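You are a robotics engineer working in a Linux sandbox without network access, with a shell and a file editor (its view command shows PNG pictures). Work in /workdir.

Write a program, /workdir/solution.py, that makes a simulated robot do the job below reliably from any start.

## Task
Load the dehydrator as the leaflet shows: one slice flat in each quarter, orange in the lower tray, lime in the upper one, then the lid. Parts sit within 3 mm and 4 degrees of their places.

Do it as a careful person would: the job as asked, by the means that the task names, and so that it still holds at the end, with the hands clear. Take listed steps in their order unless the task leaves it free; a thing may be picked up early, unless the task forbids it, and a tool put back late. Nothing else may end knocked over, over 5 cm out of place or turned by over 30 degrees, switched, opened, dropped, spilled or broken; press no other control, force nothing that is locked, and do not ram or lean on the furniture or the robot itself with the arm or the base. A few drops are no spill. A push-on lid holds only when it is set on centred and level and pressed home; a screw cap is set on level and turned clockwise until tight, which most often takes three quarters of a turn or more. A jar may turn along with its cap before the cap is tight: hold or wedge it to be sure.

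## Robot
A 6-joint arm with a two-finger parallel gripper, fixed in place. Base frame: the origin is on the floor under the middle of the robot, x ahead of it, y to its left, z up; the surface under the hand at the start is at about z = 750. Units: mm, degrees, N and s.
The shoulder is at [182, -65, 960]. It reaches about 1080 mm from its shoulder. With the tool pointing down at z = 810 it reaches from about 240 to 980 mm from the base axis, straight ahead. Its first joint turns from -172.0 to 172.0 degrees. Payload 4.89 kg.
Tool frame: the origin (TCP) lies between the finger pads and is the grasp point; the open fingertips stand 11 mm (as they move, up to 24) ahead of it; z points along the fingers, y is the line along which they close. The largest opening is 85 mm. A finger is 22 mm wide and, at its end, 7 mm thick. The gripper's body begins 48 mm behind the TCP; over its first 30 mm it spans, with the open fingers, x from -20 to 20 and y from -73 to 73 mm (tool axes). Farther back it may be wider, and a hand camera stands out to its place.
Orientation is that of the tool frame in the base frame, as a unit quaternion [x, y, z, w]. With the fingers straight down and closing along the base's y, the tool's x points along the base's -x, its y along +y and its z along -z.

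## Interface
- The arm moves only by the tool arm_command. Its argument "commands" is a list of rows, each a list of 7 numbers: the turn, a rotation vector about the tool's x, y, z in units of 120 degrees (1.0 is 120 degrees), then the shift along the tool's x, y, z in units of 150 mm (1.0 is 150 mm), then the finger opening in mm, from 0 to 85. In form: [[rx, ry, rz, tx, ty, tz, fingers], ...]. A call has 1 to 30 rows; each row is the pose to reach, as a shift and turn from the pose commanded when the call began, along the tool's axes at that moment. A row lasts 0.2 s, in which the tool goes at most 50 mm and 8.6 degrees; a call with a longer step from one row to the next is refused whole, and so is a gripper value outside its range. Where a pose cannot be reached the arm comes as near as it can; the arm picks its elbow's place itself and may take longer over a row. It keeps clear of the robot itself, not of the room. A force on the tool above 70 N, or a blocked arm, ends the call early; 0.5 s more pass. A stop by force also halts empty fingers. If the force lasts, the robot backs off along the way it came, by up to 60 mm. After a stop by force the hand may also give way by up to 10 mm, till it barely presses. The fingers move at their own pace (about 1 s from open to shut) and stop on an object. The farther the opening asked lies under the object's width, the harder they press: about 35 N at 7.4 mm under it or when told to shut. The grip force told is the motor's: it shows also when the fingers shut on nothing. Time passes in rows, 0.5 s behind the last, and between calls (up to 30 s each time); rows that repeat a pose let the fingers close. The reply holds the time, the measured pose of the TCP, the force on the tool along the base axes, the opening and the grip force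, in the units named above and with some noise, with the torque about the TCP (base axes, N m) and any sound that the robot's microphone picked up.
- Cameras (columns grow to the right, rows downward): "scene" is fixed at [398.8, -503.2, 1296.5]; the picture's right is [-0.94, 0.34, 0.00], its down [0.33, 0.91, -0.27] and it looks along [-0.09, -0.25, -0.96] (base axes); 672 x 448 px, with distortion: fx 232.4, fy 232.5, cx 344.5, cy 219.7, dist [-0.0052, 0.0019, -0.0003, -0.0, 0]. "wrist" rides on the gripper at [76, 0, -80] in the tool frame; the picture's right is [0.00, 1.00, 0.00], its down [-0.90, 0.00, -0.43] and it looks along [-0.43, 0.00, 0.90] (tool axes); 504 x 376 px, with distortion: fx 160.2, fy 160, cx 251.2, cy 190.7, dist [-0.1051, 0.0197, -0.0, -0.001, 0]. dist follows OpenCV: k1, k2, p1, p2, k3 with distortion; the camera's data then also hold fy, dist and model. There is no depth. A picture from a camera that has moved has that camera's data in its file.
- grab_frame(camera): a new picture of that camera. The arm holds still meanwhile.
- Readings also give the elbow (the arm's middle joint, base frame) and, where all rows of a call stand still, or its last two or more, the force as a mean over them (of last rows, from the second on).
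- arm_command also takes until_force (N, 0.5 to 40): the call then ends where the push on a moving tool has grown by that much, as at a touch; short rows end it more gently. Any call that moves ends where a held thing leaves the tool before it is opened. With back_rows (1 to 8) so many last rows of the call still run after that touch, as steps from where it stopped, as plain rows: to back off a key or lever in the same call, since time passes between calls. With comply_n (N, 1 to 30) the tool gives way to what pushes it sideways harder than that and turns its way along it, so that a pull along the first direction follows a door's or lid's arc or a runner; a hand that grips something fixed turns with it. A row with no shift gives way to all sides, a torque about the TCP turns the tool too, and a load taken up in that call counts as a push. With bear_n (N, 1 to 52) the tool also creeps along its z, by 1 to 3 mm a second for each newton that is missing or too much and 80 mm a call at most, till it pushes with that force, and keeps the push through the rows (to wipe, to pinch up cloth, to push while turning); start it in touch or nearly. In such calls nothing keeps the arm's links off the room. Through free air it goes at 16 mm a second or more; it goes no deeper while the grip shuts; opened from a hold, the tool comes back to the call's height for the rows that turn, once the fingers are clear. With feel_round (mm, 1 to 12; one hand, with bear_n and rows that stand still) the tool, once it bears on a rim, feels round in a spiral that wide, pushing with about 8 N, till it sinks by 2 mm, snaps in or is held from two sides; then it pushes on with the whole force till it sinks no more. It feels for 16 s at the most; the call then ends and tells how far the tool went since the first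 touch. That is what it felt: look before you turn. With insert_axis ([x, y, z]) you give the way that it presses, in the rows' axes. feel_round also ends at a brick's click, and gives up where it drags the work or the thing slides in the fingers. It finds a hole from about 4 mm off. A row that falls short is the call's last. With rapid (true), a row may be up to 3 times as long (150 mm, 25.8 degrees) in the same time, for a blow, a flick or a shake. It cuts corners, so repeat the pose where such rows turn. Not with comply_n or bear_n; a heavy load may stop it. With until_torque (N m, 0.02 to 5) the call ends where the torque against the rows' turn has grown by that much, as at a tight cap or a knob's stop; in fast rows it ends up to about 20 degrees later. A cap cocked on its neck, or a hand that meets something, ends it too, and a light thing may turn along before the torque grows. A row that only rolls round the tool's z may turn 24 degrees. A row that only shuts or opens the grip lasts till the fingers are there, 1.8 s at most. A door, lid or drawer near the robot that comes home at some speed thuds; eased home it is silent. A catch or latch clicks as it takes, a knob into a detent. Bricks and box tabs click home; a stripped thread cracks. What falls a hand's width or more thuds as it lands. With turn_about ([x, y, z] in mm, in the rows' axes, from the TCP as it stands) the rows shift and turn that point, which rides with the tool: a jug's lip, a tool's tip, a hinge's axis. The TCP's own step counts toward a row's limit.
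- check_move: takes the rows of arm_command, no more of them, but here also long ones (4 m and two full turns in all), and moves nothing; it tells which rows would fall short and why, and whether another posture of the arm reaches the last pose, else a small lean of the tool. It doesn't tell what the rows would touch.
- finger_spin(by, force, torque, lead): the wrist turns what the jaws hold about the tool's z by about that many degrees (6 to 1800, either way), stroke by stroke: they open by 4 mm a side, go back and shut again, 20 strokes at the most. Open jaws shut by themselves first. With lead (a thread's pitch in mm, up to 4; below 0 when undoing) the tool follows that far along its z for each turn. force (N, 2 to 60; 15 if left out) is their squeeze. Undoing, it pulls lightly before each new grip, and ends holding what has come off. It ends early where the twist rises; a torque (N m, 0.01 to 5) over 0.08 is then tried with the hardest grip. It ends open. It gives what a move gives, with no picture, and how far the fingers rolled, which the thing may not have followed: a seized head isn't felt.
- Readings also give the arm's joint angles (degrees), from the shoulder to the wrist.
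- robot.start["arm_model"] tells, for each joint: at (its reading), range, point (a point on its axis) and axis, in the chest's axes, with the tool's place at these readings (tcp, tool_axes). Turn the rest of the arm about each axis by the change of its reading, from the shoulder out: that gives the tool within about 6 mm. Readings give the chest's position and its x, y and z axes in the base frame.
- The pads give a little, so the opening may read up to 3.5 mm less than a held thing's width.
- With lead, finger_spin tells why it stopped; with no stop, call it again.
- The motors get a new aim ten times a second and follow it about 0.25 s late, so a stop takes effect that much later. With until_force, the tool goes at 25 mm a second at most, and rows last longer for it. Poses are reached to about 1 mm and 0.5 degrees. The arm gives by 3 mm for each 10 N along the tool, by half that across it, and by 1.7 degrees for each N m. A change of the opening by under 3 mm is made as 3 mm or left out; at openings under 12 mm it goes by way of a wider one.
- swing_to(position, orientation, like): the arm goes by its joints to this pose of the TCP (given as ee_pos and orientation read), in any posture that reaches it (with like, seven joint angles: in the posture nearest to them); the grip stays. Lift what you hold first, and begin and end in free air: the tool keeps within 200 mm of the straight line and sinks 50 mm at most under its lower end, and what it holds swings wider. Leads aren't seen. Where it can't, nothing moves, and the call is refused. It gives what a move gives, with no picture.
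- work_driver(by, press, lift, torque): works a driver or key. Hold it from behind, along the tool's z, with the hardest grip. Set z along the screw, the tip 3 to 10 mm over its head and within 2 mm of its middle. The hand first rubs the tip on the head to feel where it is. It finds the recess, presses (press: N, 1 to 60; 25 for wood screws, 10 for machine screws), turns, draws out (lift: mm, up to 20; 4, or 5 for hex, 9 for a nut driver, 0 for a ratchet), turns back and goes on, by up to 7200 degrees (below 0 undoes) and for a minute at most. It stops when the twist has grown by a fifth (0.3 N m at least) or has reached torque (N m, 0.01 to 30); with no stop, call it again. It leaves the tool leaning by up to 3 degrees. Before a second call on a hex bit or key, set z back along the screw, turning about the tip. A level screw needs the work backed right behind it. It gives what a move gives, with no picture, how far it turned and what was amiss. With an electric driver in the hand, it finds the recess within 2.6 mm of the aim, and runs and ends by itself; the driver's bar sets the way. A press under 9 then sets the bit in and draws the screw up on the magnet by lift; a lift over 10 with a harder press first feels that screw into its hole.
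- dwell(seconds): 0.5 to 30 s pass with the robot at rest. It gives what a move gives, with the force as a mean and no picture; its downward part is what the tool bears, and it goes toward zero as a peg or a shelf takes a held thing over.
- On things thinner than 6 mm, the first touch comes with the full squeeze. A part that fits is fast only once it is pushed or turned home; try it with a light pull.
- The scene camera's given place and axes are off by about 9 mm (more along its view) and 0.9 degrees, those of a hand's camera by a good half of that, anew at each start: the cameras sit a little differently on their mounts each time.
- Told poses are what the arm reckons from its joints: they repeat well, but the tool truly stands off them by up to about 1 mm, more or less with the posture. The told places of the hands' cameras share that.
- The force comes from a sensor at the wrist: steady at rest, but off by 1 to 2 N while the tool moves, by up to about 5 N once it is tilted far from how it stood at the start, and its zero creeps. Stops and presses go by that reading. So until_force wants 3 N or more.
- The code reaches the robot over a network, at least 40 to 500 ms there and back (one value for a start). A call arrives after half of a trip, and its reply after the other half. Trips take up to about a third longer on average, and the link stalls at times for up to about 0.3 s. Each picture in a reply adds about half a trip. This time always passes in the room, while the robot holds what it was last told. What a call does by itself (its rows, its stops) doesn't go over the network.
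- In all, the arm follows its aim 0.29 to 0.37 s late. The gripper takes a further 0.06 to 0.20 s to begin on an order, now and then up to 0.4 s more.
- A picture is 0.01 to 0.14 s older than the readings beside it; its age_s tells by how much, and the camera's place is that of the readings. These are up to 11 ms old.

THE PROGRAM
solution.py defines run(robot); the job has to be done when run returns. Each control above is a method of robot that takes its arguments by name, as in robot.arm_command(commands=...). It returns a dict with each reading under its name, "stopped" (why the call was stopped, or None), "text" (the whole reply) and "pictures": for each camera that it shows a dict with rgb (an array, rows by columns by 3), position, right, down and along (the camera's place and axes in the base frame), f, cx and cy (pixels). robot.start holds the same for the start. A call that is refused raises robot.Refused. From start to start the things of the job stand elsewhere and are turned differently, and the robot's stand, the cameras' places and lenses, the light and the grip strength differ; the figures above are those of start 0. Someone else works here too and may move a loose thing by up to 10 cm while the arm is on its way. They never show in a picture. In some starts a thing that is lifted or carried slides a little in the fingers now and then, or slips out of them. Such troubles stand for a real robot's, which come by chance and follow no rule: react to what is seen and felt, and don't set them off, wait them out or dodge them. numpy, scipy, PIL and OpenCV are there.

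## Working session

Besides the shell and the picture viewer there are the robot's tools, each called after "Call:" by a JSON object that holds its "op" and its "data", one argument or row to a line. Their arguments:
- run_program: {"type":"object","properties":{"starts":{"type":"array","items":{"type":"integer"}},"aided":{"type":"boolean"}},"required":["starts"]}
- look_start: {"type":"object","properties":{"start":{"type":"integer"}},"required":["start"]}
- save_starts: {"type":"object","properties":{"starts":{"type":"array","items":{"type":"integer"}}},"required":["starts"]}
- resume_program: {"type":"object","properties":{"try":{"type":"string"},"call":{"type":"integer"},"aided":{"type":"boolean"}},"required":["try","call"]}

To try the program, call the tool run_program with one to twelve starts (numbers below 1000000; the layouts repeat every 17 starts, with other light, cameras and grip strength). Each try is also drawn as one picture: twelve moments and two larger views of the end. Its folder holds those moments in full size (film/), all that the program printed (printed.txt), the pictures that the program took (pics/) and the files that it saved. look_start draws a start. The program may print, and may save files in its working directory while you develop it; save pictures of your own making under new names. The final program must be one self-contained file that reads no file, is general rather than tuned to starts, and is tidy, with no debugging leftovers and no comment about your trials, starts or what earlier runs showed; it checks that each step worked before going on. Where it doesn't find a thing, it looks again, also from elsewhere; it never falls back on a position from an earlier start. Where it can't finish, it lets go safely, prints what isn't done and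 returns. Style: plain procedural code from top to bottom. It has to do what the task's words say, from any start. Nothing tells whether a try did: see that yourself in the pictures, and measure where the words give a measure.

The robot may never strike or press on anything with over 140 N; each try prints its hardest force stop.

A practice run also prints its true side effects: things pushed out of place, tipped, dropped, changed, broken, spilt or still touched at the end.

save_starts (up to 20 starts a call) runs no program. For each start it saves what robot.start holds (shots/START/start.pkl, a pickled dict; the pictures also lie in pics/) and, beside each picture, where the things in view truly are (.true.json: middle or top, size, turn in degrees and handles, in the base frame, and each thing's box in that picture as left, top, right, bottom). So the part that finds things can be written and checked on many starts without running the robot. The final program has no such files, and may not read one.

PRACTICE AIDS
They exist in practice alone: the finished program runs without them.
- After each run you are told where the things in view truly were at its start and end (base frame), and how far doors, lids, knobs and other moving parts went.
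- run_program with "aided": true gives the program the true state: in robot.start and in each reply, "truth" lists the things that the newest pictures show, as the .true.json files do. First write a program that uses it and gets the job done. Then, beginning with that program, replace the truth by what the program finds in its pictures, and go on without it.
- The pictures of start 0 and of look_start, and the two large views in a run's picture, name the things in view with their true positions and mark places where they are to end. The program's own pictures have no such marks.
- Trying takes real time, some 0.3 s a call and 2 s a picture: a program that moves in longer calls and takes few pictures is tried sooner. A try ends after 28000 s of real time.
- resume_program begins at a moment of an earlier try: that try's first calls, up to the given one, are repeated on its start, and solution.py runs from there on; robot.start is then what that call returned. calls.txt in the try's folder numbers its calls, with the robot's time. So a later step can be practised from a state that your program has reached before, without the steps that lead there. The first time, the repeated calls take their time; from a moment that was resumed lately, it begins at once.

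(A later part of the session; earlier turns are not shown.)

```bash
cd /workdir/dev && cat p4_job.py tail_dev.py
```

```text
# ---------------------------------------------------------------- looking round

KINDS = ("tray", "lid", "base", "orange", "lime")


def long_way(things):
    """The horizontal direction in which these things are spread out most."""
    places = np.array([thing.pose[:3, 3] * [1, 1, 0] for thing in things])
    return np.linalg.svd(places - places.mean(0))[2][0]


def set_work_area(job, things):
    """The things stand in a row; inwards points across it, away from the robot."""
    job.middle = level(*np.mean([thing.pose[:2, 3] for thing in things], 0), job.table)
    outwards = job.middle[:3, 3] * [1, 1, 0] / np.linalg.norm(job.middle[:2, 3])
    across = np.cross(long_way(things), [0, 0, 1]) if len(things) > 1 else outwards
    job.inwards = across * np.sign(across @ outwards) if abs(across @ outwards) > 0.5 else outwards


def first_glance(job):
    """Find the work area in the pictures of the start."""
    things = []
    for camera, picture in job.robot.start["pictures"].items():
        seen = glimpse(make_view(picture), ("tray",), job.hand, 1000, job.table)
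        things += [thing for thing in seen[:2] if reachable_distance(job, thing.pose)
                   and all(apart(thing.pose, other.pose) > 120 for other in things)]
    things = sorted(things, key=lambda thing: -thing.quality)[:2]
    if not things:
        things = [SimpleNamespace(pose=level(*job.hand[:2, 3] / np.hypot(*job.hand[:2, 3]) * 750, job.table))]
    set_work_area(job, things)


def reachable_distance(job, T):
    return 300 < np.linalg.norm(T[:2, 3] - job.arm.shoulder[:2]) < 1120


def survey(job, attempt):
    """Look over the worktop, each attempt from another place, and renew the list of loose things."""
    side, distance, turn = [(0, 350, 0), (-250, 300, 0), (250, 300, 0), (0, 270, -60),
                            (-480, 330, -30), (480, 330, 0)][attempt % 6]
    T = pose(side * np.cross(job.inwards, [0, 0, 1]) - 30 * job.inwards) @ job.middle
    T[:2, 3] *= min(1.0, 830 / np.hypot(*T[:2, 3]))
    heading = np.degrees(np.arctan2(-job.inwards[1], -job.inwards[0])) + turn
    view = look_down(job, T, distance, heading=heading)
    seen = [thing for thing in glimpse(view, KINDS, T, 600, job.table) if reachable_distance(job, thing.pose)
            and not (job.stack and apart(thing.pose, job.stack[0].pose) < 100)]
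    for thing in seen:
        remember(job, thing)
    for kind in SLICES:
        row = [thing for thing in seen if thing.kind == kind]
        if len(row) >= 3:
            job.rows[kind] = long_way(row[:4])
    return seen


def remember(job, thing):
    """Put a thing on the list of loose things, in place of what was thought to be there."""
    room = 20 if thing.kind in SLICES else 100
    job.loose = [other for other in job.loose
                 if (other.kind in SLICES) != (thing.kind in SLICES) or apart(other.pose, thing.pose) > room]
    job.loose.append(thing)


def forget(job, thing):
    job.loose = [other for other in job.loose if other is not thing]


def top_of(thing):
    return raised(level(*thing.pose[:3, 3]), HEIGHT[thing.kind])


def examine(job, guess):
    """Look closely where a thing is thought to be. Gives the nearest one of its kind, measured, or None."""
    kind = guess.kind
    forget(job, guess)
    for _ in range(3):
        view = look_down(job, top_of(guess), 170 if kind in SLICES else 190)
        if kind in SLICES:
            heights = {job.table, job.table + RACK_HEIGHT, round(guess.pose[2, 3])}
            found = spot(view, kind, guess.pose, 125, heights, 5, rise=3, tilt=8)
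            found = [thing for thing in found if not is_placed(job, thing)]
        else:
            heights = guess.pose[2, 3] + np.array([0] if job.calibrated else [-12, -6, 0, 6, 12])
            found = spot(view, kind, guess.pose, 125, heights, rise=10, tilt=5)
        if not found:
            return None
        for other in found:
            remember(job, other)
        thing = min(found, key=lambda other: apart(other.pose, guess.pose))
        forget(job, thing)
        if apart(thing.pose, guess.pose) < 30:
            break
        guess = thing
    if kind in SLICES:
        second = look_down(job, top_of(thing), 150, -70 * level(0, 0, 0, yaw_of(job.hand))[:3, 0] * -1)
        thing = fit([view, second], kind, thing.pose, rise=10, tilt=15, windows=(5.0, 3.0, 2.0, 2.0))
        if not is_there(thing):
            return examine_again(job, guess)
    if tilt_of(thing.pose) < (4 if kind in SLICES else 1):
        thing.pose = level(*thing.pose[:3, 3], yaw_of(thing.pose))
    remember(job, thing)
    return thing


def examine_again(job, guess):
    return None


def find(job, kind, rank):
    """A loose thing of this kind, measured closely; the one that ranks lowest is tried first."""
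    for attempt in range(7):
        for _ in range(5):
            guesses = [thing for thing in job.loose if thing.kind == kind]
            thing = guesses and examine(job, min(guesses, key=rank))
            if thing:
                return thing
        survey(job, attempt)
    raise Trouble(f"no {kind} was found")


def calibrate(job):
    """Find the base, feel the height of its floor, and learn from it how the camera sits on the hand."""
    base = find(job, "base", lambda thing: -thing.quality)
    heading = np.degrees(np.arctan2(-job.inwards[1], -job.inwards[0]))
    fits = []
    for turn, distance, shift in ((0, 190, (0, 90, 0)), (0, 190, (0, -90, 0)), (45, 160, (0, 0, 0)),
                                  (-45, 260, (0, 0, 0)), (-100, 170, (0, 0, 0))):
        shift = apply(level(0, 0, 0, heading), shift)
        view = look_down(job, top_of(base), distance, shift, heading + turn)
        found = spot(view, "base", base.pose, 30, base.pose[2, 3] + np.array([-5, 0, 5]), 1, rise=10, tilt=2)
        if found:
            fits.append(found[0])
    if len(fits) < 4:
        raise Trouble("the base was not seen from all sides")

    probe = next((H for H in (level(*base.pose[:2, 3], 0) @ pointing_down(heading - 100, lean)
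                              for lean in (0, 10, 20)) if reachable(job, raised(H, safe_height(job) + 24))), None)
    if probe is None:
        raise Trouble("the base is out of reach")
    job.opening = 0.0
    travel(job, raised(probe, safe_height(job) + 24))
    set_fingers(job, 0)
    touched = move(job, raised(job.hand, -55), 2.5, feel=4)
    table = apply(job.hand, [[x, 0, finger_reach(0)] for x in (-11, 11)])[:, 2].min() - BASE_FLOOR
    view = look_down(job, top_of(base), 190)
    found = spot(view, "base", base.pose, 30, base.pose[2, 3] + np.array([-5, 0, 5]), 1, rise=10, tilt=2)
    if not touched or not found:
        raise Trouble("the base's floor was not felt")
    fits.append(found[0])

    marks = [thing.marks[0] for thing in fits]
    frames = [level(*base.pose[:2, 3], table, yaw_of(base.pose) + quarter_turns(base.pose, thing.pose))
              for thing in fits]

    def errors(x):
        mount = pose(x[:3], x[3:6])
        return np.concatenate([misfit(m, pose((x[6], x[7], 0)) @ frame @ level(0, 0, 0, x[8]), 0, m.view.told @ mount)
                               for m, frame in zip(marks, frames)])

    slack = [10, 10, 10, 1, 1, 1, 30, 30, 5]
    x = solve(errors, slack, solve(errors, slack, np.zeros(9)))
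    if max(np.median(abs(part)) for part in np.split(errors(x), np.cumsum([len(m.points) for m in marks])[:-1])) > 0.5:
        raise Trouble("the views of the base do not agree")
    job.mount, job.table, job.calibrated = pose(x[:3], x[3:6]), table, True
    base.pose = level(*base.pose[:2, 3] + x[6:8], table, yaw_of(base.pose) + x[8])
    job.stack, job.loose = [base], []
    job.middle = base.pose


def quarter_turns(A, B):
    """The multiple of 90 degrees that best turns A into B."""
    return 90 * np.round((yaw_of(B) - yaw_of(A)) / 90)


# ---------------------------------------------------------------- the stack

def seat(job):
    """Where the next tray or the lid belongs: on the top part, and as near the base's axis as that allows."""
    base, top = job.stack[0].pose, job.stack[-1]
    x, y = (base[:2, 3] + top.pose[:2, 3]) / 2
    yaw = (yaw_of(base) + yaw_of(top.pose) - quarter_turns(base, top.pose)) / 2
    return level(x, y, top.pose[2, 3] + HEIGHT[top.kind] - NESTING, yaw)


def quarters(job):
    """The places of the slices in the top tray."""
    floor = raised(seat(job), TRAY_FLOOR + NESTING - HEIGHT["tray"])
    return [floor @ level(x, y, 0) for x in (-QUARTER, QUARTER) for y in (-QUARTER, QUARTER)]


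def is_placed(job, thing):
    return len(job.stack) > 1 and any(apart(thing.pose, T) < 1.8 for T in quarters(job))


def check_stack(job, attempt=0):
    """Look at the top of the stack, and follow it if it has been moved. Gives the view."""
    top = job.stack[-1]
    where = top.pose
    for turn, distance in ((0, 185), (0, 185), (40, 300), (0, 185), (-40, 330), (0, 185)):
        view = look_down(job, top_of(SimpleNamespace(kind=top.kind, pose=where)), distance,
                         heading=yaw_of(job.hand) + turn + 35 * attempt)
        found = [thing for thing in [fit([view], top.kind, where)] if thing.quality > 0.7]
        found = found or spot(view, top.kind, where, distance * 0.7, [top.pose[2, 3]])
        if not found:
            continue
        centred = apart(found[0].pose, where) < 30 and distance < 200
        where = found[0].pose @ level(0, 0, 0, quarter_turns(found[0].pose, top.pose))
        if centred:
            motion = where @ np.linalg.inv(top.pose)
            if apart(where, top.pose) > 2.5 or abs(yaw_of(motion)) > 2:
                for thing in job.stack + job.placed:
                    thing.pose = motion @ thing.pose
            top.pose = where
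            return view
    raise Trouble("the dehydrator was not found again")


def check_slices(job, kind, attempt=0):
    """Look into the top tray. Gives the quarters that still lack a slice, and the slices that lie wrong."""
    view = check_stack(job, attempt)
    places = quarters(job)
    centre = level(*job.stack[-1].pose[:2, 3], places[0][2, 3])
    found = spot(view, kind, centre, 70, [centre[2, 3]], 6, rise=0.5, tilt=0.5)
    job.placed = [thing for thing in found if is_placed(job, thing)]
    job.loose = [thing for thing in job.loose if apart(thing.pose, centre) > 85]
    strays = [thing for thing in found if not is_placed(job, thing)]
    for thing in strays:
        remember(job, thing)
    return [T for T in places if all(apart(T, thing.pose) > 5 for thing in job.placed)], strays


# ---------------------------------------------------------------- taking and setting down

def pick(job, thing, grip):
    kind = thing.kind
    job.opening = grip.opening
    travel(job, grip.pick)
    if abs(job.width - grip.opening) > 1.5:
        set_fingers(job, grip.opening)
    move(job, raised(grip.pick, 28))
    again = fit([take_view(job)], kind, thing.pose, rise=0.3, tilt=0.5)
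    if not is_there(again) or apart(again.pose, thing.pose) > 2:
        raise Trouble(f"the {kind} is no longer where it was")

    # The fingertips advance as they close, so feel first whether there is room for that.
    advance = finger_reach(GRIP_WIDTH[kind]) - finger_reach(job.width) + 0.4
    move(job, raised(grip.pick, -advance), 4.0, feel=4)
    if job.hand[2, 3] + advance - grip.pick[2, 3] > 4.5:
        raise Trouble(f"the fingers met something on their way to the {kind}")
    move(job, raised(grip.pick, max(0.0, job.hand[2, 3] + advance - grip.pick[2, 3])))
    set_fingers(job, GRIP_WIDTH[kind] - 3 if kind in SLICES else 0)
    job.held = SimpleNamespace(kind=kind, pose=np.linalg.inv(job.hand) @ thing.pose)
    if not holds(job):
        raise Trouble(f"the fingers missed the {kind}")
    forget(job, thing)
    move(job, raised(job.hand, 12), 4.0)


def see_in_hand(job):
    """Measure how the held thing sits in the fingers."""
    held, view = job.held, take_view(job)
    guess = job.hand @ held.pose
    freedom = dict(rise=0.5, tilt=6) if held.kind in SLICES else dict(rise=5, tilt=5)
    thing = fit([view], held.kind, guess, **freedom)
    if thing.quality < 0.7:
        guesses = [T for dz in (0, -4) for _, T in scan(view, held.kind, raised(guess, dz), 15, 1.0, 1)]
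        fits = [fit([view], held.kind, T @ level(0, 0, 0, quarter_turns(T, guess)), **freedom) for T in guesses]
        thing = max(fits + [thing], key=lambda other: other.quality)
    if thing.quality < 0.5:
        raise Trouble(f"the {held.kind} is not seen in the fingers")
    held.pose = np.linalg.inv(job.hand) @ thing.pose
    return view


def hand_for(job, target, planned):
    """The tool pose that puts the held thing on its target."""
    if job.held.kind in SLICES:
        middle = (planned @ job.held.pose @ level(0, 0, 3))[:3, 3]
        return pose(target[:3, 3] + [0, 0, 3] - middle) @ planned
    turn = quarter_turns(target, planned @ job.held.pose)
    return target @ level(0, 0, 0, turn) @ np.linalg.inv(job.held.pose)


def put(job, target, planned):
    kind = job.held.kind
    travel(job, hand_for(job, target, planned))
    see_in_hand(job)
    H = hand_for(job, target, planned)
    move(job, raised(H, 30 if kind in SLICES else 12), 10.0)
    touched = move(job, raised(H, -4), 3.0 if kind in SLICES else 1.5, feel=4)
    gap = job.hand[2, 3] - H[2, 3]
    if not touched or gap > (5 if kind in SLICES else 3):
        raise Trouble(f"the {kind} did not come to rest at its place")
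    release(job)


def release(job):
    kind, job.held = job.held.kind, None
    set_fingers(job, release_opening(kind))
    move(job, raised(job.hand, 28), 7.0)


def let_go(job):
    """After trouble: set down what is still held, and bring the open hand up."""
    held = job.held
    if held and holds(job):
        try:
            travel(job, job.origin)
            move(job, raised(job.origin, -10), 4.0, feel=4)
            remember(job, SimpleNamespace(kind=held.kind, pose=job.hand @ held.pose, quality=1.0))
            release(job)
        except Trouble as trouble:
            print(f"While setting it back, {trouble}.")
    if job.held:
        where = (job.hand @ held.pose)[:2, 3]
        job.loose.append(SimpleNamespace(kind=held.kind, pose=level(*where, job.table), quality=1.0))
        job.held = None
        set_fingers(job, release_opening(held.kind))
    move(job, lifted(job, job.hand), 15.0)


def transfer(job, thing, target):
    grip = plan(job, thing, target)
    job.origin = grip.pick
    pick(job, thing, grip)
    put(job, target, grip.place)


# ---------------------------------------------------------------- the job

def add_part(job, kind):
    """Put a tray or the lid on the stack, and see that it sits in the rim below."""
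    oranges = [thing.pose for thing in job.loose if thing.kind == "orange"] or [job.middle]
    check_stack(job)
    thing = find(job, kind, lambda other: min(apart(other.pose, T) for T in oranges))
    target = seat(job)
    transfer(job, thing, target)
    thing = examine(job, SimpleNamespace(kind=kind, pose=target))
    if not thing:
        raise Trouble(f"the {kind} is not on the dehydrator")
    turn = yaw_of(thing.pose) - yaw_of(target) - quarter_turns(target, thing.pose)
    if apart(thing.pose, target) > 2 or abs(turn) > 2 or tilt_of(thing.pose) > 1 or thing.pose[2, 3] > target[2, 3] + 2.5:
        raise Trouble(f"the {kind} does not sit in the rim")
    forget(job, thing)
    thing.pose = level(*thing.pose[:2, 3], target[2, 3], yaw_of(target) + turn)
    job.stack.append(thing)
    job.placed = []


def fill_tray(job, kind):
    """Lay slices into the top tray until each quarter is seen to have one at its place."""
    for _ in range(9):
        free, strays = check_slices(job, kind)
        if not free:
            return
        thing = find(job, kind, lambda other: (all(other is not stray for stray in strays),
                                               -apart(other.pose, job.stack[0].pose)))
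        if apart(thing.pose, job.stack[0].pose) < 85:
            target = min(free, key=lambda T: apart(T, thing.pose))
        else:
            target = max(free, key=lambda T: np.hypot(*T[:2, 3]))
        transfer(job, thing, target)
    raise Trouble(f"the {kind} slices do not all lie at their places")


def run(robot):
    job = SimpleNamespace(robot=robot, arm=arm_sizes(robot.start), opening=85.0, held=None, origin=None,
                          mount=np.eye(4), calibrated=False, table=TABLE_GUESS,
                          loose=[], stack=[], placed=[], rows={})
    note(job, robot.start)
    first_glance(job)
    steps = [("finding the base", calibrate, ()),
             ("finding the parts", survey, (0,)),
             ("the lower tray", add_part, ("tray",)),
             ("the orange slices", fill_tray, ("orange",)),
             ("the upper tray", add_part, ("tray",)),
             ("the lime slices", fill_tray, ("lime",)),
             ("the lid", add_part, ("lid",))]
    for number, (name, step, arguments) in enumerate(steps):
        for _ in range(8):
            try:
                step(job, *arguments)
                break
            except (Trouble, robot.Refused) as trouble:
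                print(f"At {name}: {trouble}.")
                try:
                    let_go(job)
                except (Trouble, robot.Refused) as trouble:
                    print(f"While drawing back: {trouble}.")
        else:
            print("Not done:", ", ".join(name for name, _, _ in steps[number:]))
            return
    print("The dehydrator is loaded.")


# ======== dev logging (not part of the final program)
import pickle as _pk, time as _time, traceback as _tb
_LOG = open('log.txt', 'w'); _VIEWS = []; _TRUTH = {}; _N = [0, 0.0]
def _f(T): return f"({T[0,3]:.1f},{T[1,3]:.1f},{T[2,3]:.1f} y{yaw_of(T):.1f} t{tilt_of(T):.1f})"
def _s(a):
    if isinstance(a, np.ndarray) and a.shape == (4, 4): return _f(a)
    if isinstance(a, SimpleNamespace):
        if hasattr(a, 'kind'): return f"{a.kind}{_f(a.pose)}q{getattr(a,'quality',0):.2f}"
        if hasattr(a, 'pick'): return f"cost {a.cost:.1f} pick {_f(a.pick)} place {_f(a.place)} open {a.opening}"
        if hasattr(a, 'picture'): return f"view{getattr(a,'n','')}"
        return ''
    if isinstance(a, (list, tuple)): return '[' + ' '.join(_s(x) for x in a) + ']'
    if isinstance(a, float): return f'{a:.1f}'
    return '' if callable(a) else str(a)
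def _log(*a): print(f'[{_N[0]} {_N[1]:.0f}s]', *a, file=_LOG, flush=True)
def _wrap(name):
    f = globals()[name]
    def g(*a, **k):
        try: r = f(*a, **k)
        except Trouble as e:
            _log(name, _s(a[1:]), 'TROUBLE', e); raise
        extra = ''
        if name == 'move': extra = f'at {_f(a[0].hand)} w{a[0].width} F{a[0].squeeze}' + (' feel' if k.get('feel') else '')
        if name == 'calibrate': extra = f'mount {np.round(a[0].mount[:3,3],1)} {np.round(turn_between(np.eye(4), a[0].mount),2)} table {a[0].table:.1f} {_s(a[0].stack)}'
        if name == 'see_in_hand': extra = _f(a[0].hand @ a[0].held.pose) + ' in hand ' + str(np.round(a[0].held.pose[:3, 3], 1))
        if name in ('check_stack', 'check_slices'): extra = _s(a[0].stack) + _s(a[0].placed)
        if name == 'take_view':
            r.n = len(_VIEWS); job = a[0]
            _VIEWS.append(dict(picture=r.picture, mount=job.mount, hand=job.hand, width=job.width, truth=_TRUTH.get('last'), call=_N[0], held=job.held and (job.held.kind, job.held.pose)))
        _log(name, _s(a[1:]), '->', _s(r), extra); return r
    globals()[name] = g
for _n in 'move take_view survey examine find calibrate check_stack check_slices plan see_in_hand spot add_part fill_tray let_go set_fingers'.split(): _wrap(_n)
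_run = run
class _Proxy:
    def __init__(s, r): s.r = r; s.start = r.start; s.Refused = r.Refused
    def __getattr__(s, n):
        def g(**k):
            r = getattr(s.r, n)(**k); _N[0] += 1; _N[1] = r.get('clock', _N[1])
            if r.get('stopped') and 'changed by as much' not in r['stopped']: _log('STOPPED', r['stopped'])
            snd = [l for l in r['text'].split('\n') if 'sound' in l.lower() or 'heard' in l.lower()]
            if snd: _log('SOUND', snd)
            if n == 'grab_frame' and 'truth' in r:
                _TRUTH['last'] = r['truth']
                now = [(t['name'].replace('dehydrator ', '').replace('drying ', '').replace(' slice', '').replace('draining ', ''), *[int(v) for v in t['centre']], int(t.get('yaw', 0)), t.get('tilt')) for t in r['truth'] if 'yaw' in t]
                new = [t for t in now if t not in _TRUTH.setdefault('seen', set())]
                _TRUTH['seen'] |= set(now)
                if new: _log('TRUTH', new)
            return r
        return g
def run(robot):
    t0 = _time.process_time()
    try: _run(_Proxy(robot))
    except Exception: _log(_tb.format_exc()); raise
    finally:
        _pk.dump(_VIEWS, open('views.pkl', 'wb')); _log('cpu', _time.process_time() - t0); _LOG.close()
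```

Call:
{"op": "run_program", "data": {
  "starts": [1],
  "aided": true
}}

```text
start 1: the program ran to its end; ended at 772 s after 394 calls; force stops 0; side effects: none; picture: runs/008_start1/film.png
truly, at the start (base frame, mm): dehydrator base middle [415.0, -719.0, 781.0], turned 174.0 degrees; drying tray middle [640.0, -704.0, 765.0], turned -171.0 degrees; orange slice middle [686.0, -535.0, 767.0], turned 176.0 degrees; orange slice middle [622.0, -531.0, 767.0], turned -144.0 degrees; orange slice middle [557.0, -527.0, 767.0], turned -104.0 degrees; orange slice middle [492.0, -523.0, 767.0], turned -64.0 degrees; drying tray middle [209.0, -694.0, 765.0], turned -180.0 degrees; lime slice middle [382.0, -568.0, 767.0], turned 177.0 degrees; lime slice middle [317.0, -565.0, 767.0], turned -143.0 degrees; lime slice middle [252.0, -562.0, 767.0], turned -103.0 degrees; lime slice middle [187.0, -558.0, 767.0], turned -63.0 degrees; dehydrator lid middle [4.0, -657.0, 765.0], turned 111.0 degrees; draining rack middle [285.0, -563.0, 757.0], turned 177.0 degrees
truly, at the end (base frame, mm): dehydrator base middle [415.0, -719.0, 781.0], turned 174.0 degrees; drying tray middle [414.0, -720.0, 847.0], turned 174.0 degrees; orange slice middle [452.0, -766.0, 817.0], turned 131.0 degrees; orange slice middle [370.0, -756.0, 817.0], turned -99.0 degrees; orange slice middle [460.0, -683.0, 817.0], turned -60.0 degrees; orange slice middle [378.0, -675.0, 817.0], turned -20.0 degrees; drying tray middle [415.0, -720.0, 822.0], turned 174.0 degrees; lime slice middle [451.0, -764.0, 848.0], turned 175.0 degrees; lime slice middle [460.0, -683.0, 842.0], turned -104.0 degrees; lime slice middle [369.0, -756.0, 842.0], turned -60.0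 degrees; lime slice middle [450.0, -764.0, 842.0], turned -20.0 degrees; dehydrator lid middle [4.0, -657.0, 765.0], turned 111.0 degrees; leaflet middle [370.0, -934.0, 883.0], turned 178.0 degrees; draining rack middle [285.0, -563.0, 757.0], turned 177.0 degrees; draining rack middle [589.0, -529.0, 757.0], turned 176.0 degrees
At the lime slices: the lime did not come to rest at its place.
At the lime slices: the lime did not come to rest at its place.
At the lime slices: the lime did not come to rest at its place.
At the lime slices: no lime was found.
At the lime slices: no lime was found.
At the lime slices: no lime was found.
At the lime slices: no lime was found.
At the lime slices: no lime was found.
Not done: the lime slices, the lid
```

```bash
cd /workdir/runs/008_start1 && ls && grep -v " move \| set_fingers " log.txt | cut -c1-420 | head -150
```

```text
calls.txt
film
film.png
log.txt
pics
printed.txt
solution.py
views.pkl
[2 10s] TRUTH [('base', 415, -719, 781, 174, 0), ('tray', 640, -704, 765, -171, 0), ('orange', 686, -535, 767, 176, 0), ('orange', 622, -531, 767, -144, 0), ('orange', 557, -527, 767, -104, 0), ('orange', 492, -523, 767, -64, 0), ('tray', 209, -694, 765, -180, 0), ('lime', 382, -568, 767, 177, 0), ('lime', 317, -565, 767, -143, 0), ('lime', 252, -562, 767, -103, 0), ('lime', 187, -558, 767, -63, 0), ('lid', 4, -657, 
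[2 10s] take_view [] -> view0 
[2 10s] survey [0] -> [tray(207.0,-703.7,750.0 y0.0 t0.0)q0.92 tray(633.0,-709.7,750.0 y10.0 t0.0)q0.73 lid(3.0,-665.7,750.0 y20.0 t0.0)q0.54 base(411.0,-725.7,750.0 y83.3 t0.0)q0.60 orange(487.0,-533.7,764.0 y0.0 t0.0)q0.68 orange(613.0,-541.7,764.0 y0.0 t0.0)q0.65 orange(551.0,-537.7,764.0 y0.0 t0.0)q0.65 orange(677.0,-545.7,764.0 y0.0 t0.0)q0.64 orange(313.0,-573.7,764.0 y0.0 t0.0)q0.41 lime(185.0,-567.7,764.0 y0.
[4 16s] take_view [] -> view1 
[4 16s] spot [base (411.0,-725.7,750.0 y83.3 t0.0) 125 [738. 744. 750. 756. 762.]] -> [base(411.2,-729.7,744.8 y83.8 t0.6)q0.93] 
[4 16s] examine [base(411.0,-725.7,750.0 y83.3 t0.0)q0.60] -> base(411.2,-729.7,744.8 y83.8 t0.0)q0.93 
[4 16s] find [base ] -> base(411.2,-729.7,744.8 y83.8 t0.0)q0.93 
[6 19s] take_view [] -> view2 
[6 19s] spot [base (411.2,-729.7,744.8 y83.8 t0.0) 30 [739.84238518 744.84238518 749.84238518] 1] -> [base(412.0,-729.5,744.2 y84.0 t0.5)q0.90] 
[8 22s] take_view [] -> view3 
[8 22s] spot [base (411.2,-729.7,744.8 y83.8 t0.0) 30 [739.84238518 744.84238518 749.84238518] 1] -> [base(405.3,-727.3,744.6 y83.6 t1.3)q0.88] 
[10 25s] take_view [] -> view4 
[10 25s] spot [base (411.2,-729.7,744.8 y83.8 t0.0) 30 [739.84238518 744.84238518 749.84238518] 1] -> [base(418.7,-728.6,745.2 y83.8 t0.4)q0.94] 
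[12 29s] take_view [] -> view5 
[12 29s] spot [base (411.2,-729.7,744.8 y83.8 t0.0) 30 [739.84238518 744.84238518 749.84238518] 1] -> [base(404.3,-724.7,744.1 y83.8 t0.7)q0.99] 
[14 32s] take_view [] -> view6 
[14 32s] spot [base (411.2,-729.7,744.8 y83.8 t0.0) 30 [739.84238518 744.84238518 749.84238518] 1] -> [base(405.0,-715.4,744.9 y83.8 t0.2)q0.92] 
[20 42s] take_view [] -> view7 
[20 42s] spot [base (411.2,-729.7,744.8 y83.8 t0.0) 30 [739.84238518 744.84238518 749.84238518] 1] -> [base(404.7,-715.4,744.9 y83.8 t0.3)q0.97] 
[20 42s] calibrate [] -> None mount [ 1.8 -6.  -7.9] [0.21 0.15 0.14] table 749.7 [base(413.9,-719.6,749.7 y83.8 t0.0)q0.93]
[22 46s] take_view [] -> view8 
[22 46s] survey [0] -> [tray(209.0,-693.7,749.7 y0.0 t0.0)q0.91 tray(639.0,-701.7,749.7 y10.0 t0.0)q0.86 lid(1.0,-655.7,749.7 y23.3 t0.0)q0.54 orange(491.0,-521.7,763.7 y0.0 t0.0)q0.66 orange(555.0,-525.7,763.7 y0.0 t0.0)q0.61 orange(621.0,-529.7,763.7 y0.0 t0.0)q0.60 orange(685.0,-533.7,763.7 y0.0 t0.0)q0.58 orange(381.0,-565.7,763.7 y0.0 t0.0)q0.45 orange(315.0,-563.7,763.7 y0.0 t0.0)q0.40 lime(251.0,-559.7,763.7 y
[24 52s] take_view [] -> view9 
[24 52s] check_stack [] -> view9 [base(414.0,-719.7,749.7 y83.7 t0.0)q0.93][]
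[27 56s] take_view [] -> view10 
[27 56s] spot [tray (209.0,-693.7,749.7 y0.0 t0.0) 125 [749.69415869]] -> [tray(208.3,-693.3,750.5 y0.5 t0.3)q0.98] 
[27 56s] examine [tray(209.0,-693.7,749.7 y0.0 t0.0)q0.91] -> tray(208.3,-693.3,750.5 y0.5 t0.0)q0.98 
[27 56s] find [tray ] -> tray(208.3,-693.3,750.5 y0.5 t0.0)q0.98 
[27 56s] plan [tray(208.3,-693.3,750.5 y0.5 t0.0)q0.98 (414.0,-719.7,806.7 y83.7 t0.0)] -> cost 3.3 pick (208.3,-693.3,787.6 y-4.5 t0.0) place (414.0,-719.7,843.8 y-11.3 t0.0) open 48.0 
[30 62s] take_view [] -> view11 
[37 74s] TRUTH [('tray', 414, -721, 844, 174, 0)]
[37 74s] take_view [] -> view12 
[37 74s] see_in_hand [] -> view12 (414.0,-720.3,829.9 y-6.3 t0.2) in hand [-0.8  0.1 37.8]
[43 84s] TRUTH [('tray', 415, -720, 822, 174, 0)]
[43 84s] take_view [] -> view13 
[43 84s] spot [tray (414.0,-719.7,806.7 y83.7 t0.0) 125 [806.69525112]] -> [tray(414.3,-719.1,807.7 y83.9 t0.2)q0.95] 
[43 84s] examine [tray(414.0,-719.7,806.7 y83.7 t0.0)q0.00] -> tray(414.3,-719.1,807.7 y83.9 t0.0)q0.95 
[43 84s] add_part [tray] -> None 
[45 86s] take_view [] -> view14 
[45 86s] check_stack [0] -> view14 [base(414.0,-719.7,749.7 y83.7 t0.0)q0.93 tray(414.1,-719.3,806.7 y83.9 t0.0)q0.95][]
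[45 86s] spot [orange (414.1,-719.3,813.7 y0.0 t0.0) 70 [813.7] 6] -> [] 
[45 86s] check_slices [orange] -> [[(450.4,-764.7,813.7 y83.8 t0.0) (368.8,-755.8,813.7 y83.8 t0.0) (459.2,-683.2,813.7 y83.8 t0.0) (377.7,-674.3,813.7 y83.8 t0.0)] []] [base(414.0,-719.7,749.7 y83.7 t0.0)q0.93 tray(414.1,-719.3,806.7 y83.9 t0.0)q0.95][]
[47 89s] take_view [] -> view15 
[47 89s] spot [orange (685.0,-533.7,763.7 y0.0 t0.0) 125 {np.float64(763.6941586898083), 764, np.float64(749.6941586898083)} 5] -> [orange(621.8,-530.9,765.6 y0.0 t1.1)q0.98 orange(686.1,-534.7,765.3 y-0.0 t3.5)q0.96] 
[49 90s] take_view [] -> view16 
[49 90s] examine [orange(685.0,-533.7,763.7 y0.0 t0.0)q0.58] -> orange(685.8,-534.6,763.8 y-0.0 t0.0)q0.97 
[49 90s] find [orange ] -> orange(685.8,-534.6,763.8 y-0.0 t0.0)q0.97 
[49 90s] plan [orange(685.8,-534.6,763.8 y-0.0 t0.0)q0.97 (450.4,-764.7,813.7 y83.8 t0.0)] -> cost 11.1 pick (685.8,-534.6,782.7 y-5.0 t0.0) place (450.4,-764.7,832.7 y-51.2 t0.0) open 62.0 
[52 94s] take_view [] -> view17 
[59 107s] TRUTH [('orange', 451, -766, 862, 131, 1)]
[59 107s] take_view [] -> view18 
[59 107s] see_in_hand [] -> view18 (451.0,-763.9,859.4 y-46.0 t3.2) in hand [-0.6 -0.2 19.6]
[66 119s] TRUTH [('orange', 452, -766, 817, 131, 0)]
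[66 119s] take_view [] -> view19 
[66 119s] check_stack [0] -> view19 [base(414.0,-719.7,749.7 y83.7 t0.0)q0.93 tray(414.1,-719.5,806.8 y83.8 t0.0)q0.95][]
[66 119s] spot [orange (414.1,-719.5,813.8 y0.0 t0.0) 70 [813.8] 6] -> [orange(451.1,-765.4,813.8 y-0.0 t0.1)q0.94] 
[66 119s] check_slices [orange] -> [[(368.8,-755.9,813.8 y83.8 t0.0) (459.2,-683.3,813.8 y83.8 t0.0) (377.7,-674.4,813.8 y83.8 t0.0)] []] [base(414.0,-719.7,749.7 y83.7 t0.0)q0.93 tray(414.1,-719.5,806.8 y83.8 t0.0)q0.95][orange(451.1,-765.4,813.8 y-0.0 t0.1)q0.94]
[68 122s] take_view [] -> view20 
[68 122s] spot [orange (621.8,-530.9,765.6 y0.0 t1.1) 125 {np.float64(763.6941586898083), np.float64(749.6941586898083), 766} 5] -> [orange(557.4,-526.6,765.9 y0.0 t0.3)q1.00 orange(494.4,-522.8,767.5 y0.0 t0.4)q1.00 orange(621.4,-530.4,765.7 y0.0 t1.2)q0.98] 
[70 124s] take_view [] -> view21 
[70 124s] examine [orange(621.8,-530.9,765.6 y0.0 t1.1)q0.98] -> orange(621.3,-530.5,764.3 y-0.0 t0.0)q0.98 
[70 124s] find [orange ] -> orange(621.3,-530.5,764.3 y-0.0 t0.0)q0.98 
[70 124s] plan [orange(621.3,-530.5,764.3 y-0.0 t0.0)q0.98 (368.8,-755.9,813.8 y83.8 t0.0)] -> cost 10.1 pick (621.3,-530.5,783.2 y-5.0 t0.0) place (368.8,-755.9,832.7 y38.8 t0.0) open 62.0 
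[73 128s] take_view [] -> view22 
[80 140s] TRUTH [('orange', 369, -756, 862, -99, 1)]
[80 140s] take_view [] -> view23 
[80 140s] see_in_hand [] -> view23 (367.7,-755.7,859.3 y43.8 t1.8) in hand [-0.4 -0.9 19.2]
[87 152s] TRUTH [('orange', 370, -756, 817, -99, 0)]
[87 152s] take_view [] -> view24 
[87 152s] check_stack [0] -> view24 [base(414.0,-719.7,749.7 y83.7 t0.0)q0.93 tray(414.2,-719.1,806.9 y83.9 t0.0)q0.95][orange(451.1,-765.4,813.8 y-0.0 t0.1)q0.94]
[87 152s] spot [orange (414.2,-719.1,813.9 y0.0 t0.0) 70 [813.9] 6] -> [orange(451.2,-765.3,813.9 y0.0 t0.1)q0.94 orange(369.9,-755.7,813.9 y0.0 t0.1)q0.92] 
[87 152s] check_slices [orange] -> [[(459.3,-683.1,813.9 y83.8 t0.0) (377.8,-674.2,813.9 y83.8 t0.0)] []] [base(414.0,-719.7,749.7 y83.7 t0.0)q0.93 tray(414.2,-719.1,806.9 y83.9 t0.0)q0.95][orange(451.2,-765.3,813.9 y0.0 t0.1)q0.94 orange(369.9,-755.7,813.9 y0.0 t0.1)q0.92]
[89 154s] take_view [] -> view25 
[89 154s] spot [orange (557.4,-526.6,765.9 y0.0 t0.3) 125 {np.float64(763.6941586898083), np.float64(749.6941586898083), 766} 5] -> [orange(556.4,-526.2,764.9 y0.0 t1.1)q1.00 orange(492.7,-522.3,766.8 y0.0 t1.2)q1.00] 
[91 157s] take_view [] -> view26 
[91 157s] examine [orange(557.4,-526.6,765.9 y0.0 t0.3)q1.00] -> orange(556.3,-526.4,764.3 y-0.0 t0.0)q0.99 
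[91 157s] find [orange ] -> orange(556.3,-526.4,764.3 y-0.0 t0.0)q0.99 
[91 157s] plan [orange(556.3,-526.4,764.3 y-0.0 t0.0)q0.99 (459.3,-683.1,813.9 y83.8 t0.0)] -> cost 8.3 pick (556.3,-526.4,783.2 y-5.0 t0.0) place (459.3,-683.1,832.8 y38.8 t0.0) open 62.0 
[94 161s] take_view [] -> view27 
[101 173s] TRUTH [('orange', 460, -684, 862, -60, 0)]
[101 173s] take_view [] -> view28 
[101 173s] see_in_hand [] -> view28 (459.6,-684.3,859.3 y43.8 t3.5) in hand [ 0.1  0.2 19.3]
[108 185s] TRUTH [('orange', 460, -683, 817, -60, 0)]
[108 185s] take_view [] -> view29 
[108 185s] check_stack [0] -> view29 [base(414.0,-719.7,749.7 y83.7 t0.0)q0.93 tray(414.3,-719.0,806.9 y83.9 t0.0)q0.95][orange(451.2,-765.3,813.9 y0.0 t0.1)q0.94 orange(369.9,-755.7,813.9 y0.0 t0.1)q0.92]
[108 185s] spot [orange (414.3,-719.0,813.9 y0.0 t0.0) 70 [813.9] 6] -> [orange(451.3,-765.2,814.0 y0.0 t0.1)q0.96 orange(369.9,-755.5,814.0 y-0.0 t0.0)q0.92 orange(459.3,-682.0,813.9 y0.0 t0.0)q0.92] 
[108 185s] check_slices [orange] -> [[(377.8,-674.2,813.9 y83.8 t0.0)] []] [base(414.0,-719.7,749.7 y83.7 t0.0)q0.93 tray(414.3,-719.0,806.9 y83.9 t0.0)q0.95][orange(451.3,-765.2,814.0 y0.0 t0.1)q0.96 orange(369.9,-755.5,814.0 y-0.0 t0.0)q0.92 orange(459.3,-682.0,813.9 y0.0 t0.0)q0.92]
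[110 188s] take_view [] -> view30 
[110 188s] spot [orange (492.7,-522.3,766.8 y0.0 t1.2) 125 {np.float64(763.6941586898083), np.float64(749.6941586898083), 767} 5] -> [orange(491.8,-522.6,765.7 y0.0 t3.2)q0.98] 
[112 189s] take_view [] -> view31 
[112 189s] examine [orange(492.7,-522.3,766.8 y0.0 t1.2)q1.00] -> orange(491.5,-522.7,764.5 y-0.0 t0.0)q0.98 
[112 189s] find [orange ] -> orange(491.5,-522.7,764.5 y-0.0 t0.0)q0.98 
[112 189s] plan [orange(491.5,-522.7,764.5 y-0.0 t0.0)q0.98 (377.8,-674.2,813.9 y83.8 t0.0)] -> cost 9.6 pick (491.5,-522.7,783.5 y-5.0 t0.0) place (377.8,-674.2,832.8 y38.8 t0.0) open 62.0 
[115 194s] take_view [] -> view32 
[122 205s] TRUTH [('orange', 378, -673, 862, -20, 1)]
[122 205s] take_view [] -> view33 
[122 205s] see_in_hand [] -> view33 (377.1,-672.0,859.9 y43.7 t1.5) in hand [ 0.1 -1.4 19. ]
[129 217s] TRUTH [('orange', 370, -757, 817, -99, 0), ('orange', 378, -675, 817, -20, 0)]
[129 217s] take_view [] -> view34 
[129 217s] check_stack [0] -> view34 [base(414.0,-719.7,749.7 y83.7 t0.0)q0.93 tray(414.3,-719.3,807.0 y83.9 t0.0)q0.95][orange(451.3,-765.2,814.0 y0.0 t0.1)q0.96 orange(369.9,-755.5,814.0 y-0.0 t0.0)q0.92 orange(459.3,-682.0,813.9 y0.0 t0.0)q0.92]
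[129 217s] spot [orange (414.3,-719.3,814.0 y0.0 t0.0) 70 [814.0] 6] -> [orange(451.3,-765.5,814.0 y0.0 t0.1)q0.92 orange(369.9,-755.8,814.0 y-0.0 t0.1)q0.90 orange(459.3,-682.4,814.0 y0.0 t0.0)q0.88 orange(378.0,-673.8,814.0 y0.0 t0.0)q0.85] 
[129 217s] check_slices [orange] -> [[] []] [base(414.0,-719.7,749.7 y83.7 t0.0)q0.93 tray(414.3,-719.3,807.0 y83.9 t0.0)q0.95][orange(451.3,-765.5,814.0 y0.0 t0.1)q0.92 orange(369.9,-755.8,814.0 y-0.0 t0.1)q0.90 orange(459.3,-682.4,814.0 y0.0 t0.0)q0.88 orange(378.0,-673.8,814.0 y0.0 t0.0)q0.85]
[129 217s] fill_tray [orange] -> None 
[131 218s] take_view [] -> view35 
[131 218s] check_stack [] -> view35 [base(414.0,-719.7,749.7 y83.7 t0.0)q0.93 tray(414.6,-719.4,807.0 y83.8 t0.0)q0.95][orange(451.3,-765.5,814.0 y0.0 t0.1)q0.92 orange(369.9,-755.8,814.0 y-0.0 t0.1)q0.90 orange(459.3,-682.4,814.0 y0.0 t0.0)q0.88 orange(378.0,-673.8,814.0 y0.0 t0.0)q0.85]
[133 222s] take_view [] -> view36 
[133 222s] spot [tray (639.0,-701.7,749.7 y10.0 t0.0) 125 [749.69415869]] -> [tray(639.8,-702.5,750.3 y9.4 t0.2)q0.95] 
[133 222s] examine [tray(639.0,-701.7,749.7 y10.0 t0.0)q0.86] -> tray(639.8,-702.5,750.3 y9.4 t0.0)q0.95 
[133 222s] find [tray ] -> tray(639.8,-702.5,750.3 y9.4 t0.0)q0.95 
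[133 222s] plan [tray(639.8,-702.5,750.3 y9.4 t0.0)q0.95 (414.3,-719.5,832.0 y83.8 t0.0)] -> cost 7.6 pick (639.1,-702.7,788.4 y9.4 t6.0) place (413.6,-719.5,870.1 y-6.2 t6.0) open 48.0 
[136 226s] take_view [] -> view37 
[143 238s] TRUTH [('tray', 414, -719, 870, 174, 0)]
[143 238s] take_view [] -> view38 
[143 238s] see_in_hand [] -> view38 (413.7,-718.6,855.5 y-6.3 t0.4) in hand [-3.3 -0.4 37.4]
[149 248s] TRUTH [('tray', 414, -720, 847, 174, 0)]
[149 248s] take_view [] -> view39 
[149 248s] spot [tray (414.3,-719.5,832.0 y83.8 t0.0) 125 [832.00850319]] -> [tray(413.5,-718.7,832.9 y83.8 t0.3)q0.93] 
[149 248s] examine [tray(414.3,-719.5,832.0 y83.8 t0.0)q0.00] -> tray(413.5,-718.7,832.9 y83.8 t0.0)q0.93 
[149 248s] add_part [tray] -> None 
[151 250s] take_view [] -> view40 
[151 250s] check_stack [0] -> view40 [base(414.0,-719.7,749.7 y83.7 t0.0)q0.93 tray(414.6,-719.4,807.0 y83.8 t0.0)q0.95 tray(413.4,-718.8,832.0 y83.8 t0.0)q0.93][]
[151 250s] spot [lime (413.4,-718.8,839.0 y0.0 t0.0) 70 [839.0] 6] -> [] 
[151 250s] check_slices [lime] -> [[(450.0,-764.5,839.0 y83.7 t0.0) (368.5,-755.5,839.0 y83.7 t0.0) (458.9,-683.0,839.0 y83.7 t0.0) (377.4,-674.0,839.0 y83.7 t0.0)] []] [base(414.0,-719.7,749.7 y83.7 t0.0)q0.93 tray(414.6,-719.4,807.0 y83.8 t0.0)q0.95 tray(413.4,-718.8,832.0 y83.8 t0.0)q0.93][]
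[153 253s] take_view [] -> view41 
[153 253s] spot [lime (187.0,-557.7,763.7 y0.0 t0.0) 125 {np.float64(763.6941586898083), 764, np.float64(749.6941586898083)} 5] -> [lime(251.9,-560.7,764.1 y0.0 t3.1)q1.00 lime(187.1,-557.3,764.4 y-0.0 t1.2)q1.00] 
[155 255s] take_view [] -> view42 
[155 255s] examine [lime(187.0,-557.7,763.7 y0.0 t0.0)q0.67] -> lime(187.0,-557.4,764.7 y0.0 t0.0)q1.00 
[155 255s] find [lime ] -> lime(187.0,-557.4,764.7 y0.0 t0.0)q1.00 
[155 255s] plan [lime(187.0,-557.4,764.7 y0.0 t0.0)q1.00 (450.0,-764.5,839.0 y83.7 t0.0)] -> cost 3.2 pick (187.0,-557.4,784.6 y-5.0 t0.0) place (450.0,-764.5,859.0 y38.7 t0.0) open 56.0 
[158 259s] take_view [] -> view43 
[165 272s] TRUTH [('lime', 450, -763, 886, -19, 1)]
[165 272s] take_view [] -> view44 
[165 272s] see_in_hand [] -> view44 (450.1,-762.9,883.0 y44.1 t0.9) in hand [ 0.3 -0.6 20.2]
[172 283s] TRUTH [('lime', 450, -764, 842, -20, 0)]
[172 283s] take_view [] -> view45 
[172 283s] check_stack [0] -> view45 [base(414.0,-719.7,749.7 y83.7 t0.0)q0.93 tray(414.6,-719.4,807.0 y83.8 t0.0)q0.95 tray(413.7,-718.8,832.1 y83.8 t0.0)q0.93][]
[172 283s] spot [lime (413.7,-718.8,839.1 y0.0 t0.0) 70 [839.1] 6] -> [] 
[172 283s] check_slices [lime] -> [[(450.1,-764.5,839.1 y83.7 t0.0) (368.6,-755.5,839.1 y83.7 t0.0) (459.0,-682.9,839.1 y83.7 t0.0) (377.5,-674.0,839.1 y83.7 t0.0)] []] [base(414.0,-719.7,749.7 y83.7 t0.0)q0.93 tray(414.6,-719.4,807.0 y83.8 t0.0)q0.95 tray(413.7,-718.8,832.1 y83.8 t0.0)q0.93][]
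[174 286s] take_view [] -> view46 
[174 286s] spot [lime (251.9,-560.7,764.1 y0.0 t3.1) 125 {np.float64(763.6941586898083), 764, np.float64(749.6941586898083)} 5] -> [lime(316.9,-563.9,764.2 y0.0 t3.4)q1.00 lime(251.7,-560.3,764.3 y0.0 t2.4)q1.00] 
[176 288s] take_view [] -> view47 
[176 288s] examine [lime(251.9,-560.7,764.1 y0.0 t3.1)q1.00] -> lime(251.6,-560.6,763.4 y0.0 t0.0)q1.00 
[176 288s] find [lime ] -> lime(251.6,-560.6,763.4 y0.0 t0.0)q1.00 
[176 288s] plan [lime(251.6,-560.6,763.4 y0.0 t0.0)q1.00 (450.1,-764.5,839.1 y83.7 t0.0)] -> cost 4.3 pick (251.6,-560.6,783.3 y-5.0 t0.0) place (450.1,-764.5,859.0 y38.7 t0.0) open 56.0 
[179 292s] take_view [] -> view48 
[186 305s] TRUTH [('lime', 450, -763, 887, -60, 1)]
[186 305s] take_view [] -> view49 
[186 305s] see_in_hand [] -> view49 (449.1,-763.7,882.9 y43.7 t0.8) in hand [-0.8 -0.7 20.3]
[188 309s] fill_tray [lime] TROUBLE the lime did not come to rest at its place
[195 328s] let_go [] -> None 
```

View /workdir/runs/008_start1/film.png

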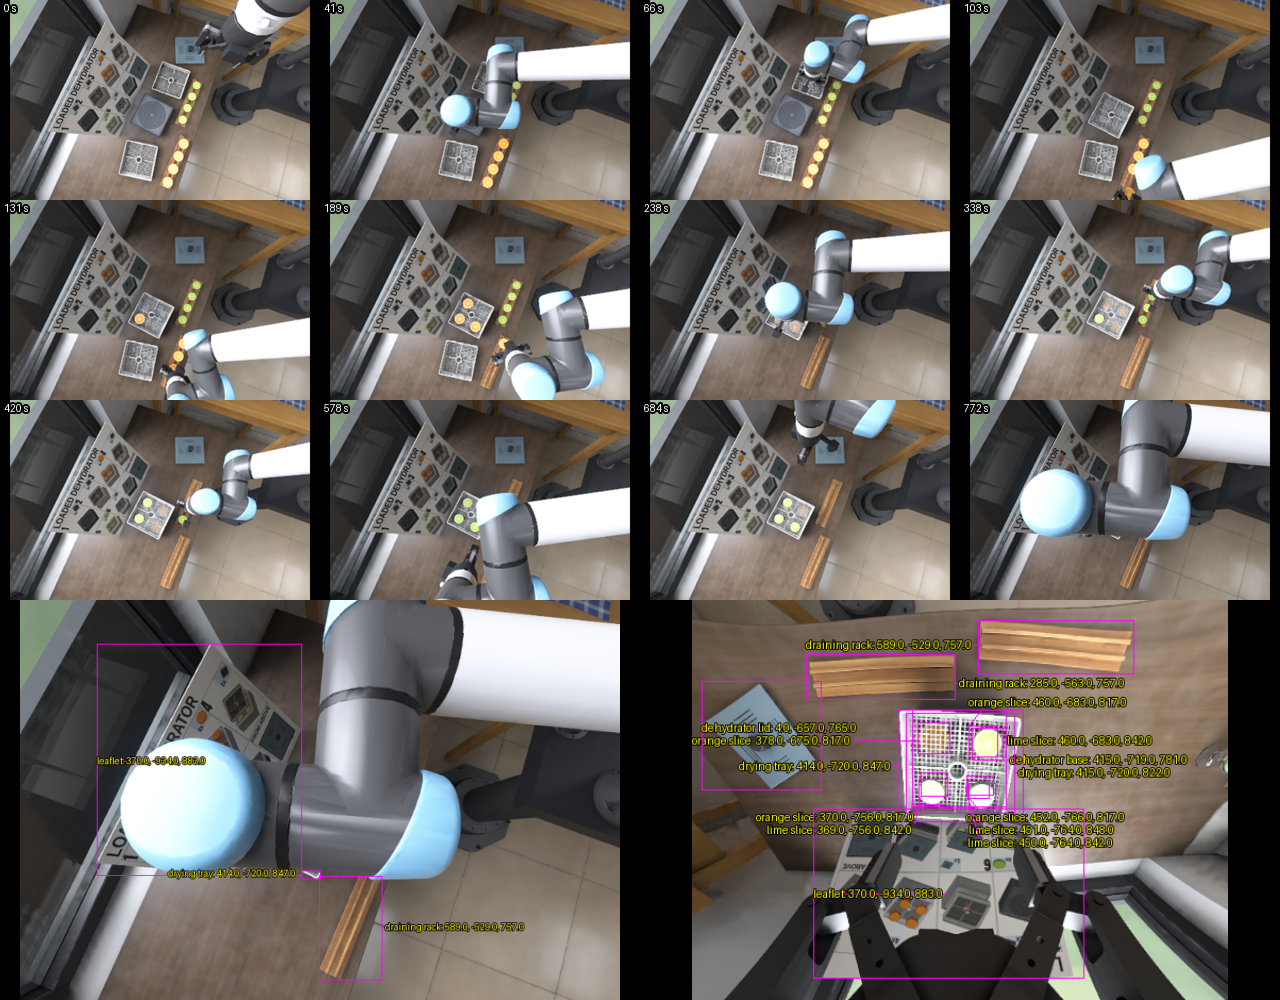

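```bash
cd /workdir/dev && cat > sheet.py <<'EOF'
import sys, pickle, cv2, numpy as np
def load(run): return pickle.load(open(f'/workdir/runs/{run}/views.pkl','rb'))
def sheet(ims, out, cols=3, scale=1.0):
    ims=[cv2.resize(i,None,fx=scale,fy=scale,interpolation=cv2.INTER_CUBIC) for i in ims]
    while len(ims)%cols: ims.append(np.zeros_like(ims[0]))
    cv2.imwrite(out, np.vstack([np.hstack(ims[i:i+cols]) for i in range(0,len(ims),cols)])[...,::-1])
if __name__=='__main__':
    V=load(sys.argv[1]); ims=[]
    for n in sys.argv[2:]:
        im=np.ascontiguousarray(V[int(n)]['picture']['rgb']).copy()
        cv2.putText(im,n,(4,16),0,0.6,(255,255,0),2); ims.append(im)
    sheet(ims,'/tmp/sheet.png',min(3,len(ims)), 1.0 if len(ims)>2 else 1.5)
EOF
python3 sheet.py 008_start1 34 45 47 48 49 44; tail -1 ../runs/008_start1/log.txt; grep -n "spot \[lime (41" ../runs/008_start1/log.txt | cut -c1-300 | head -20
```

```text
[394 772s] cpu 156.027311058
232:[151 250s] spot [lime (413.4,-718.8,839.0 y0.0 t0.0) 70 [839.0] 6] -> [] 
263:[172 283s] spot [lime (413.7,-718.8,839.1 y0.0 t0.0) 70 [839.1] 6] -> [] 
299:[197 330s] spot [lime (413.7,-719.2,839.1 y0.0 t0.0) 70 [839.1] 6] -> [lime(449.7,-764.1,839.2 y-0.0 t0.0)q0.79] 
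330:[218 362s] spot [lime (413.6,-719.0,839.2 y0.0 t0.0) 70 [839.2] 6] -> [lime(368.9,-755.3,839.2 y0.0 t0.1)q0.88] 
366:[243 408s] spot [lime (413.8,-718.9,839.2 y0.0 t0.0) 70 [839.2] 6] -> [lime(368.8,-755.2,839.2 y-0.0 t0.1)q0.92 lime(449.5,-763.5,839.2 y-0.0 t0.1)q0.83] 
397:[264 440s] spot [lime (413.8,-718.7,839.2 y0.0 t0.0) 70 [839.2] 6] -> [lime(459.7,-682.1,839.2 y0.0 t0.0)q0.90 lime(369.0,-755.1,839.3 y0.0 t0.1)q0.83] 
433:[289 486s] spot [lime (413.6,-718.8,839.3 y0.0 t0.0) 70 [839.3] 6] -> [lime(368.8,-755.2,839.3 y0.0 t0.1)q0.88 lime(459.5,-682.1,839.3 y0.0 t0.0)q0.83] 
464:[310 517s] spot [lime (413.6,-718.7,839.3 y0.0 t0.0) 70 [839.3] 6] -> [lime(459.5,-682.1,839.3 y0.0 t0.0)q0.88 lime(368.9,-755.1,839.3 y0.0 t0.1)q0.85] 
495:[327 571s] spot [lime (413.5,-718.7,839.3 y0.0 t0.0) 70 [839.3] 6] -> [lime(459.6,-682.1,839.3 y-0.0 t0.0)q0.92 lime(368.5,-755.1,839.4 y-0.0 t0.1)q0.92] 
525:[344 622s] spot [lime (413.5,-718.6,839.3 y0.0 t0.0) 70 [839.3] 6] -> [lime(459.6,-681.9,839.4 y-0.0 t0.0)q0.94 lime(368.5,-755.1,839.4 y0.0 t0.1)q0.85] 
555:[361 669s] spot [lime (413.4,-718.7,839.4 y0.0 t0.0) 70 [839.4] 6] -> [lime(459.6,-682.2,839.4 y-0.0 t0.0)q0.85 lime(368.5,-755.1,839.4 y0.0 t0.1)q0.85] 
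585:[379 722s] spot [lime (413.2,-718.8,839.4 y0.0 t0.0) 70 [839.4] 6] -> [lime(459.4,-682.3,839.4 y0.0 t0.0)q0.90 lime(368.3,-755.3,839.5 y0.0 t0.1)q0.90] 
```

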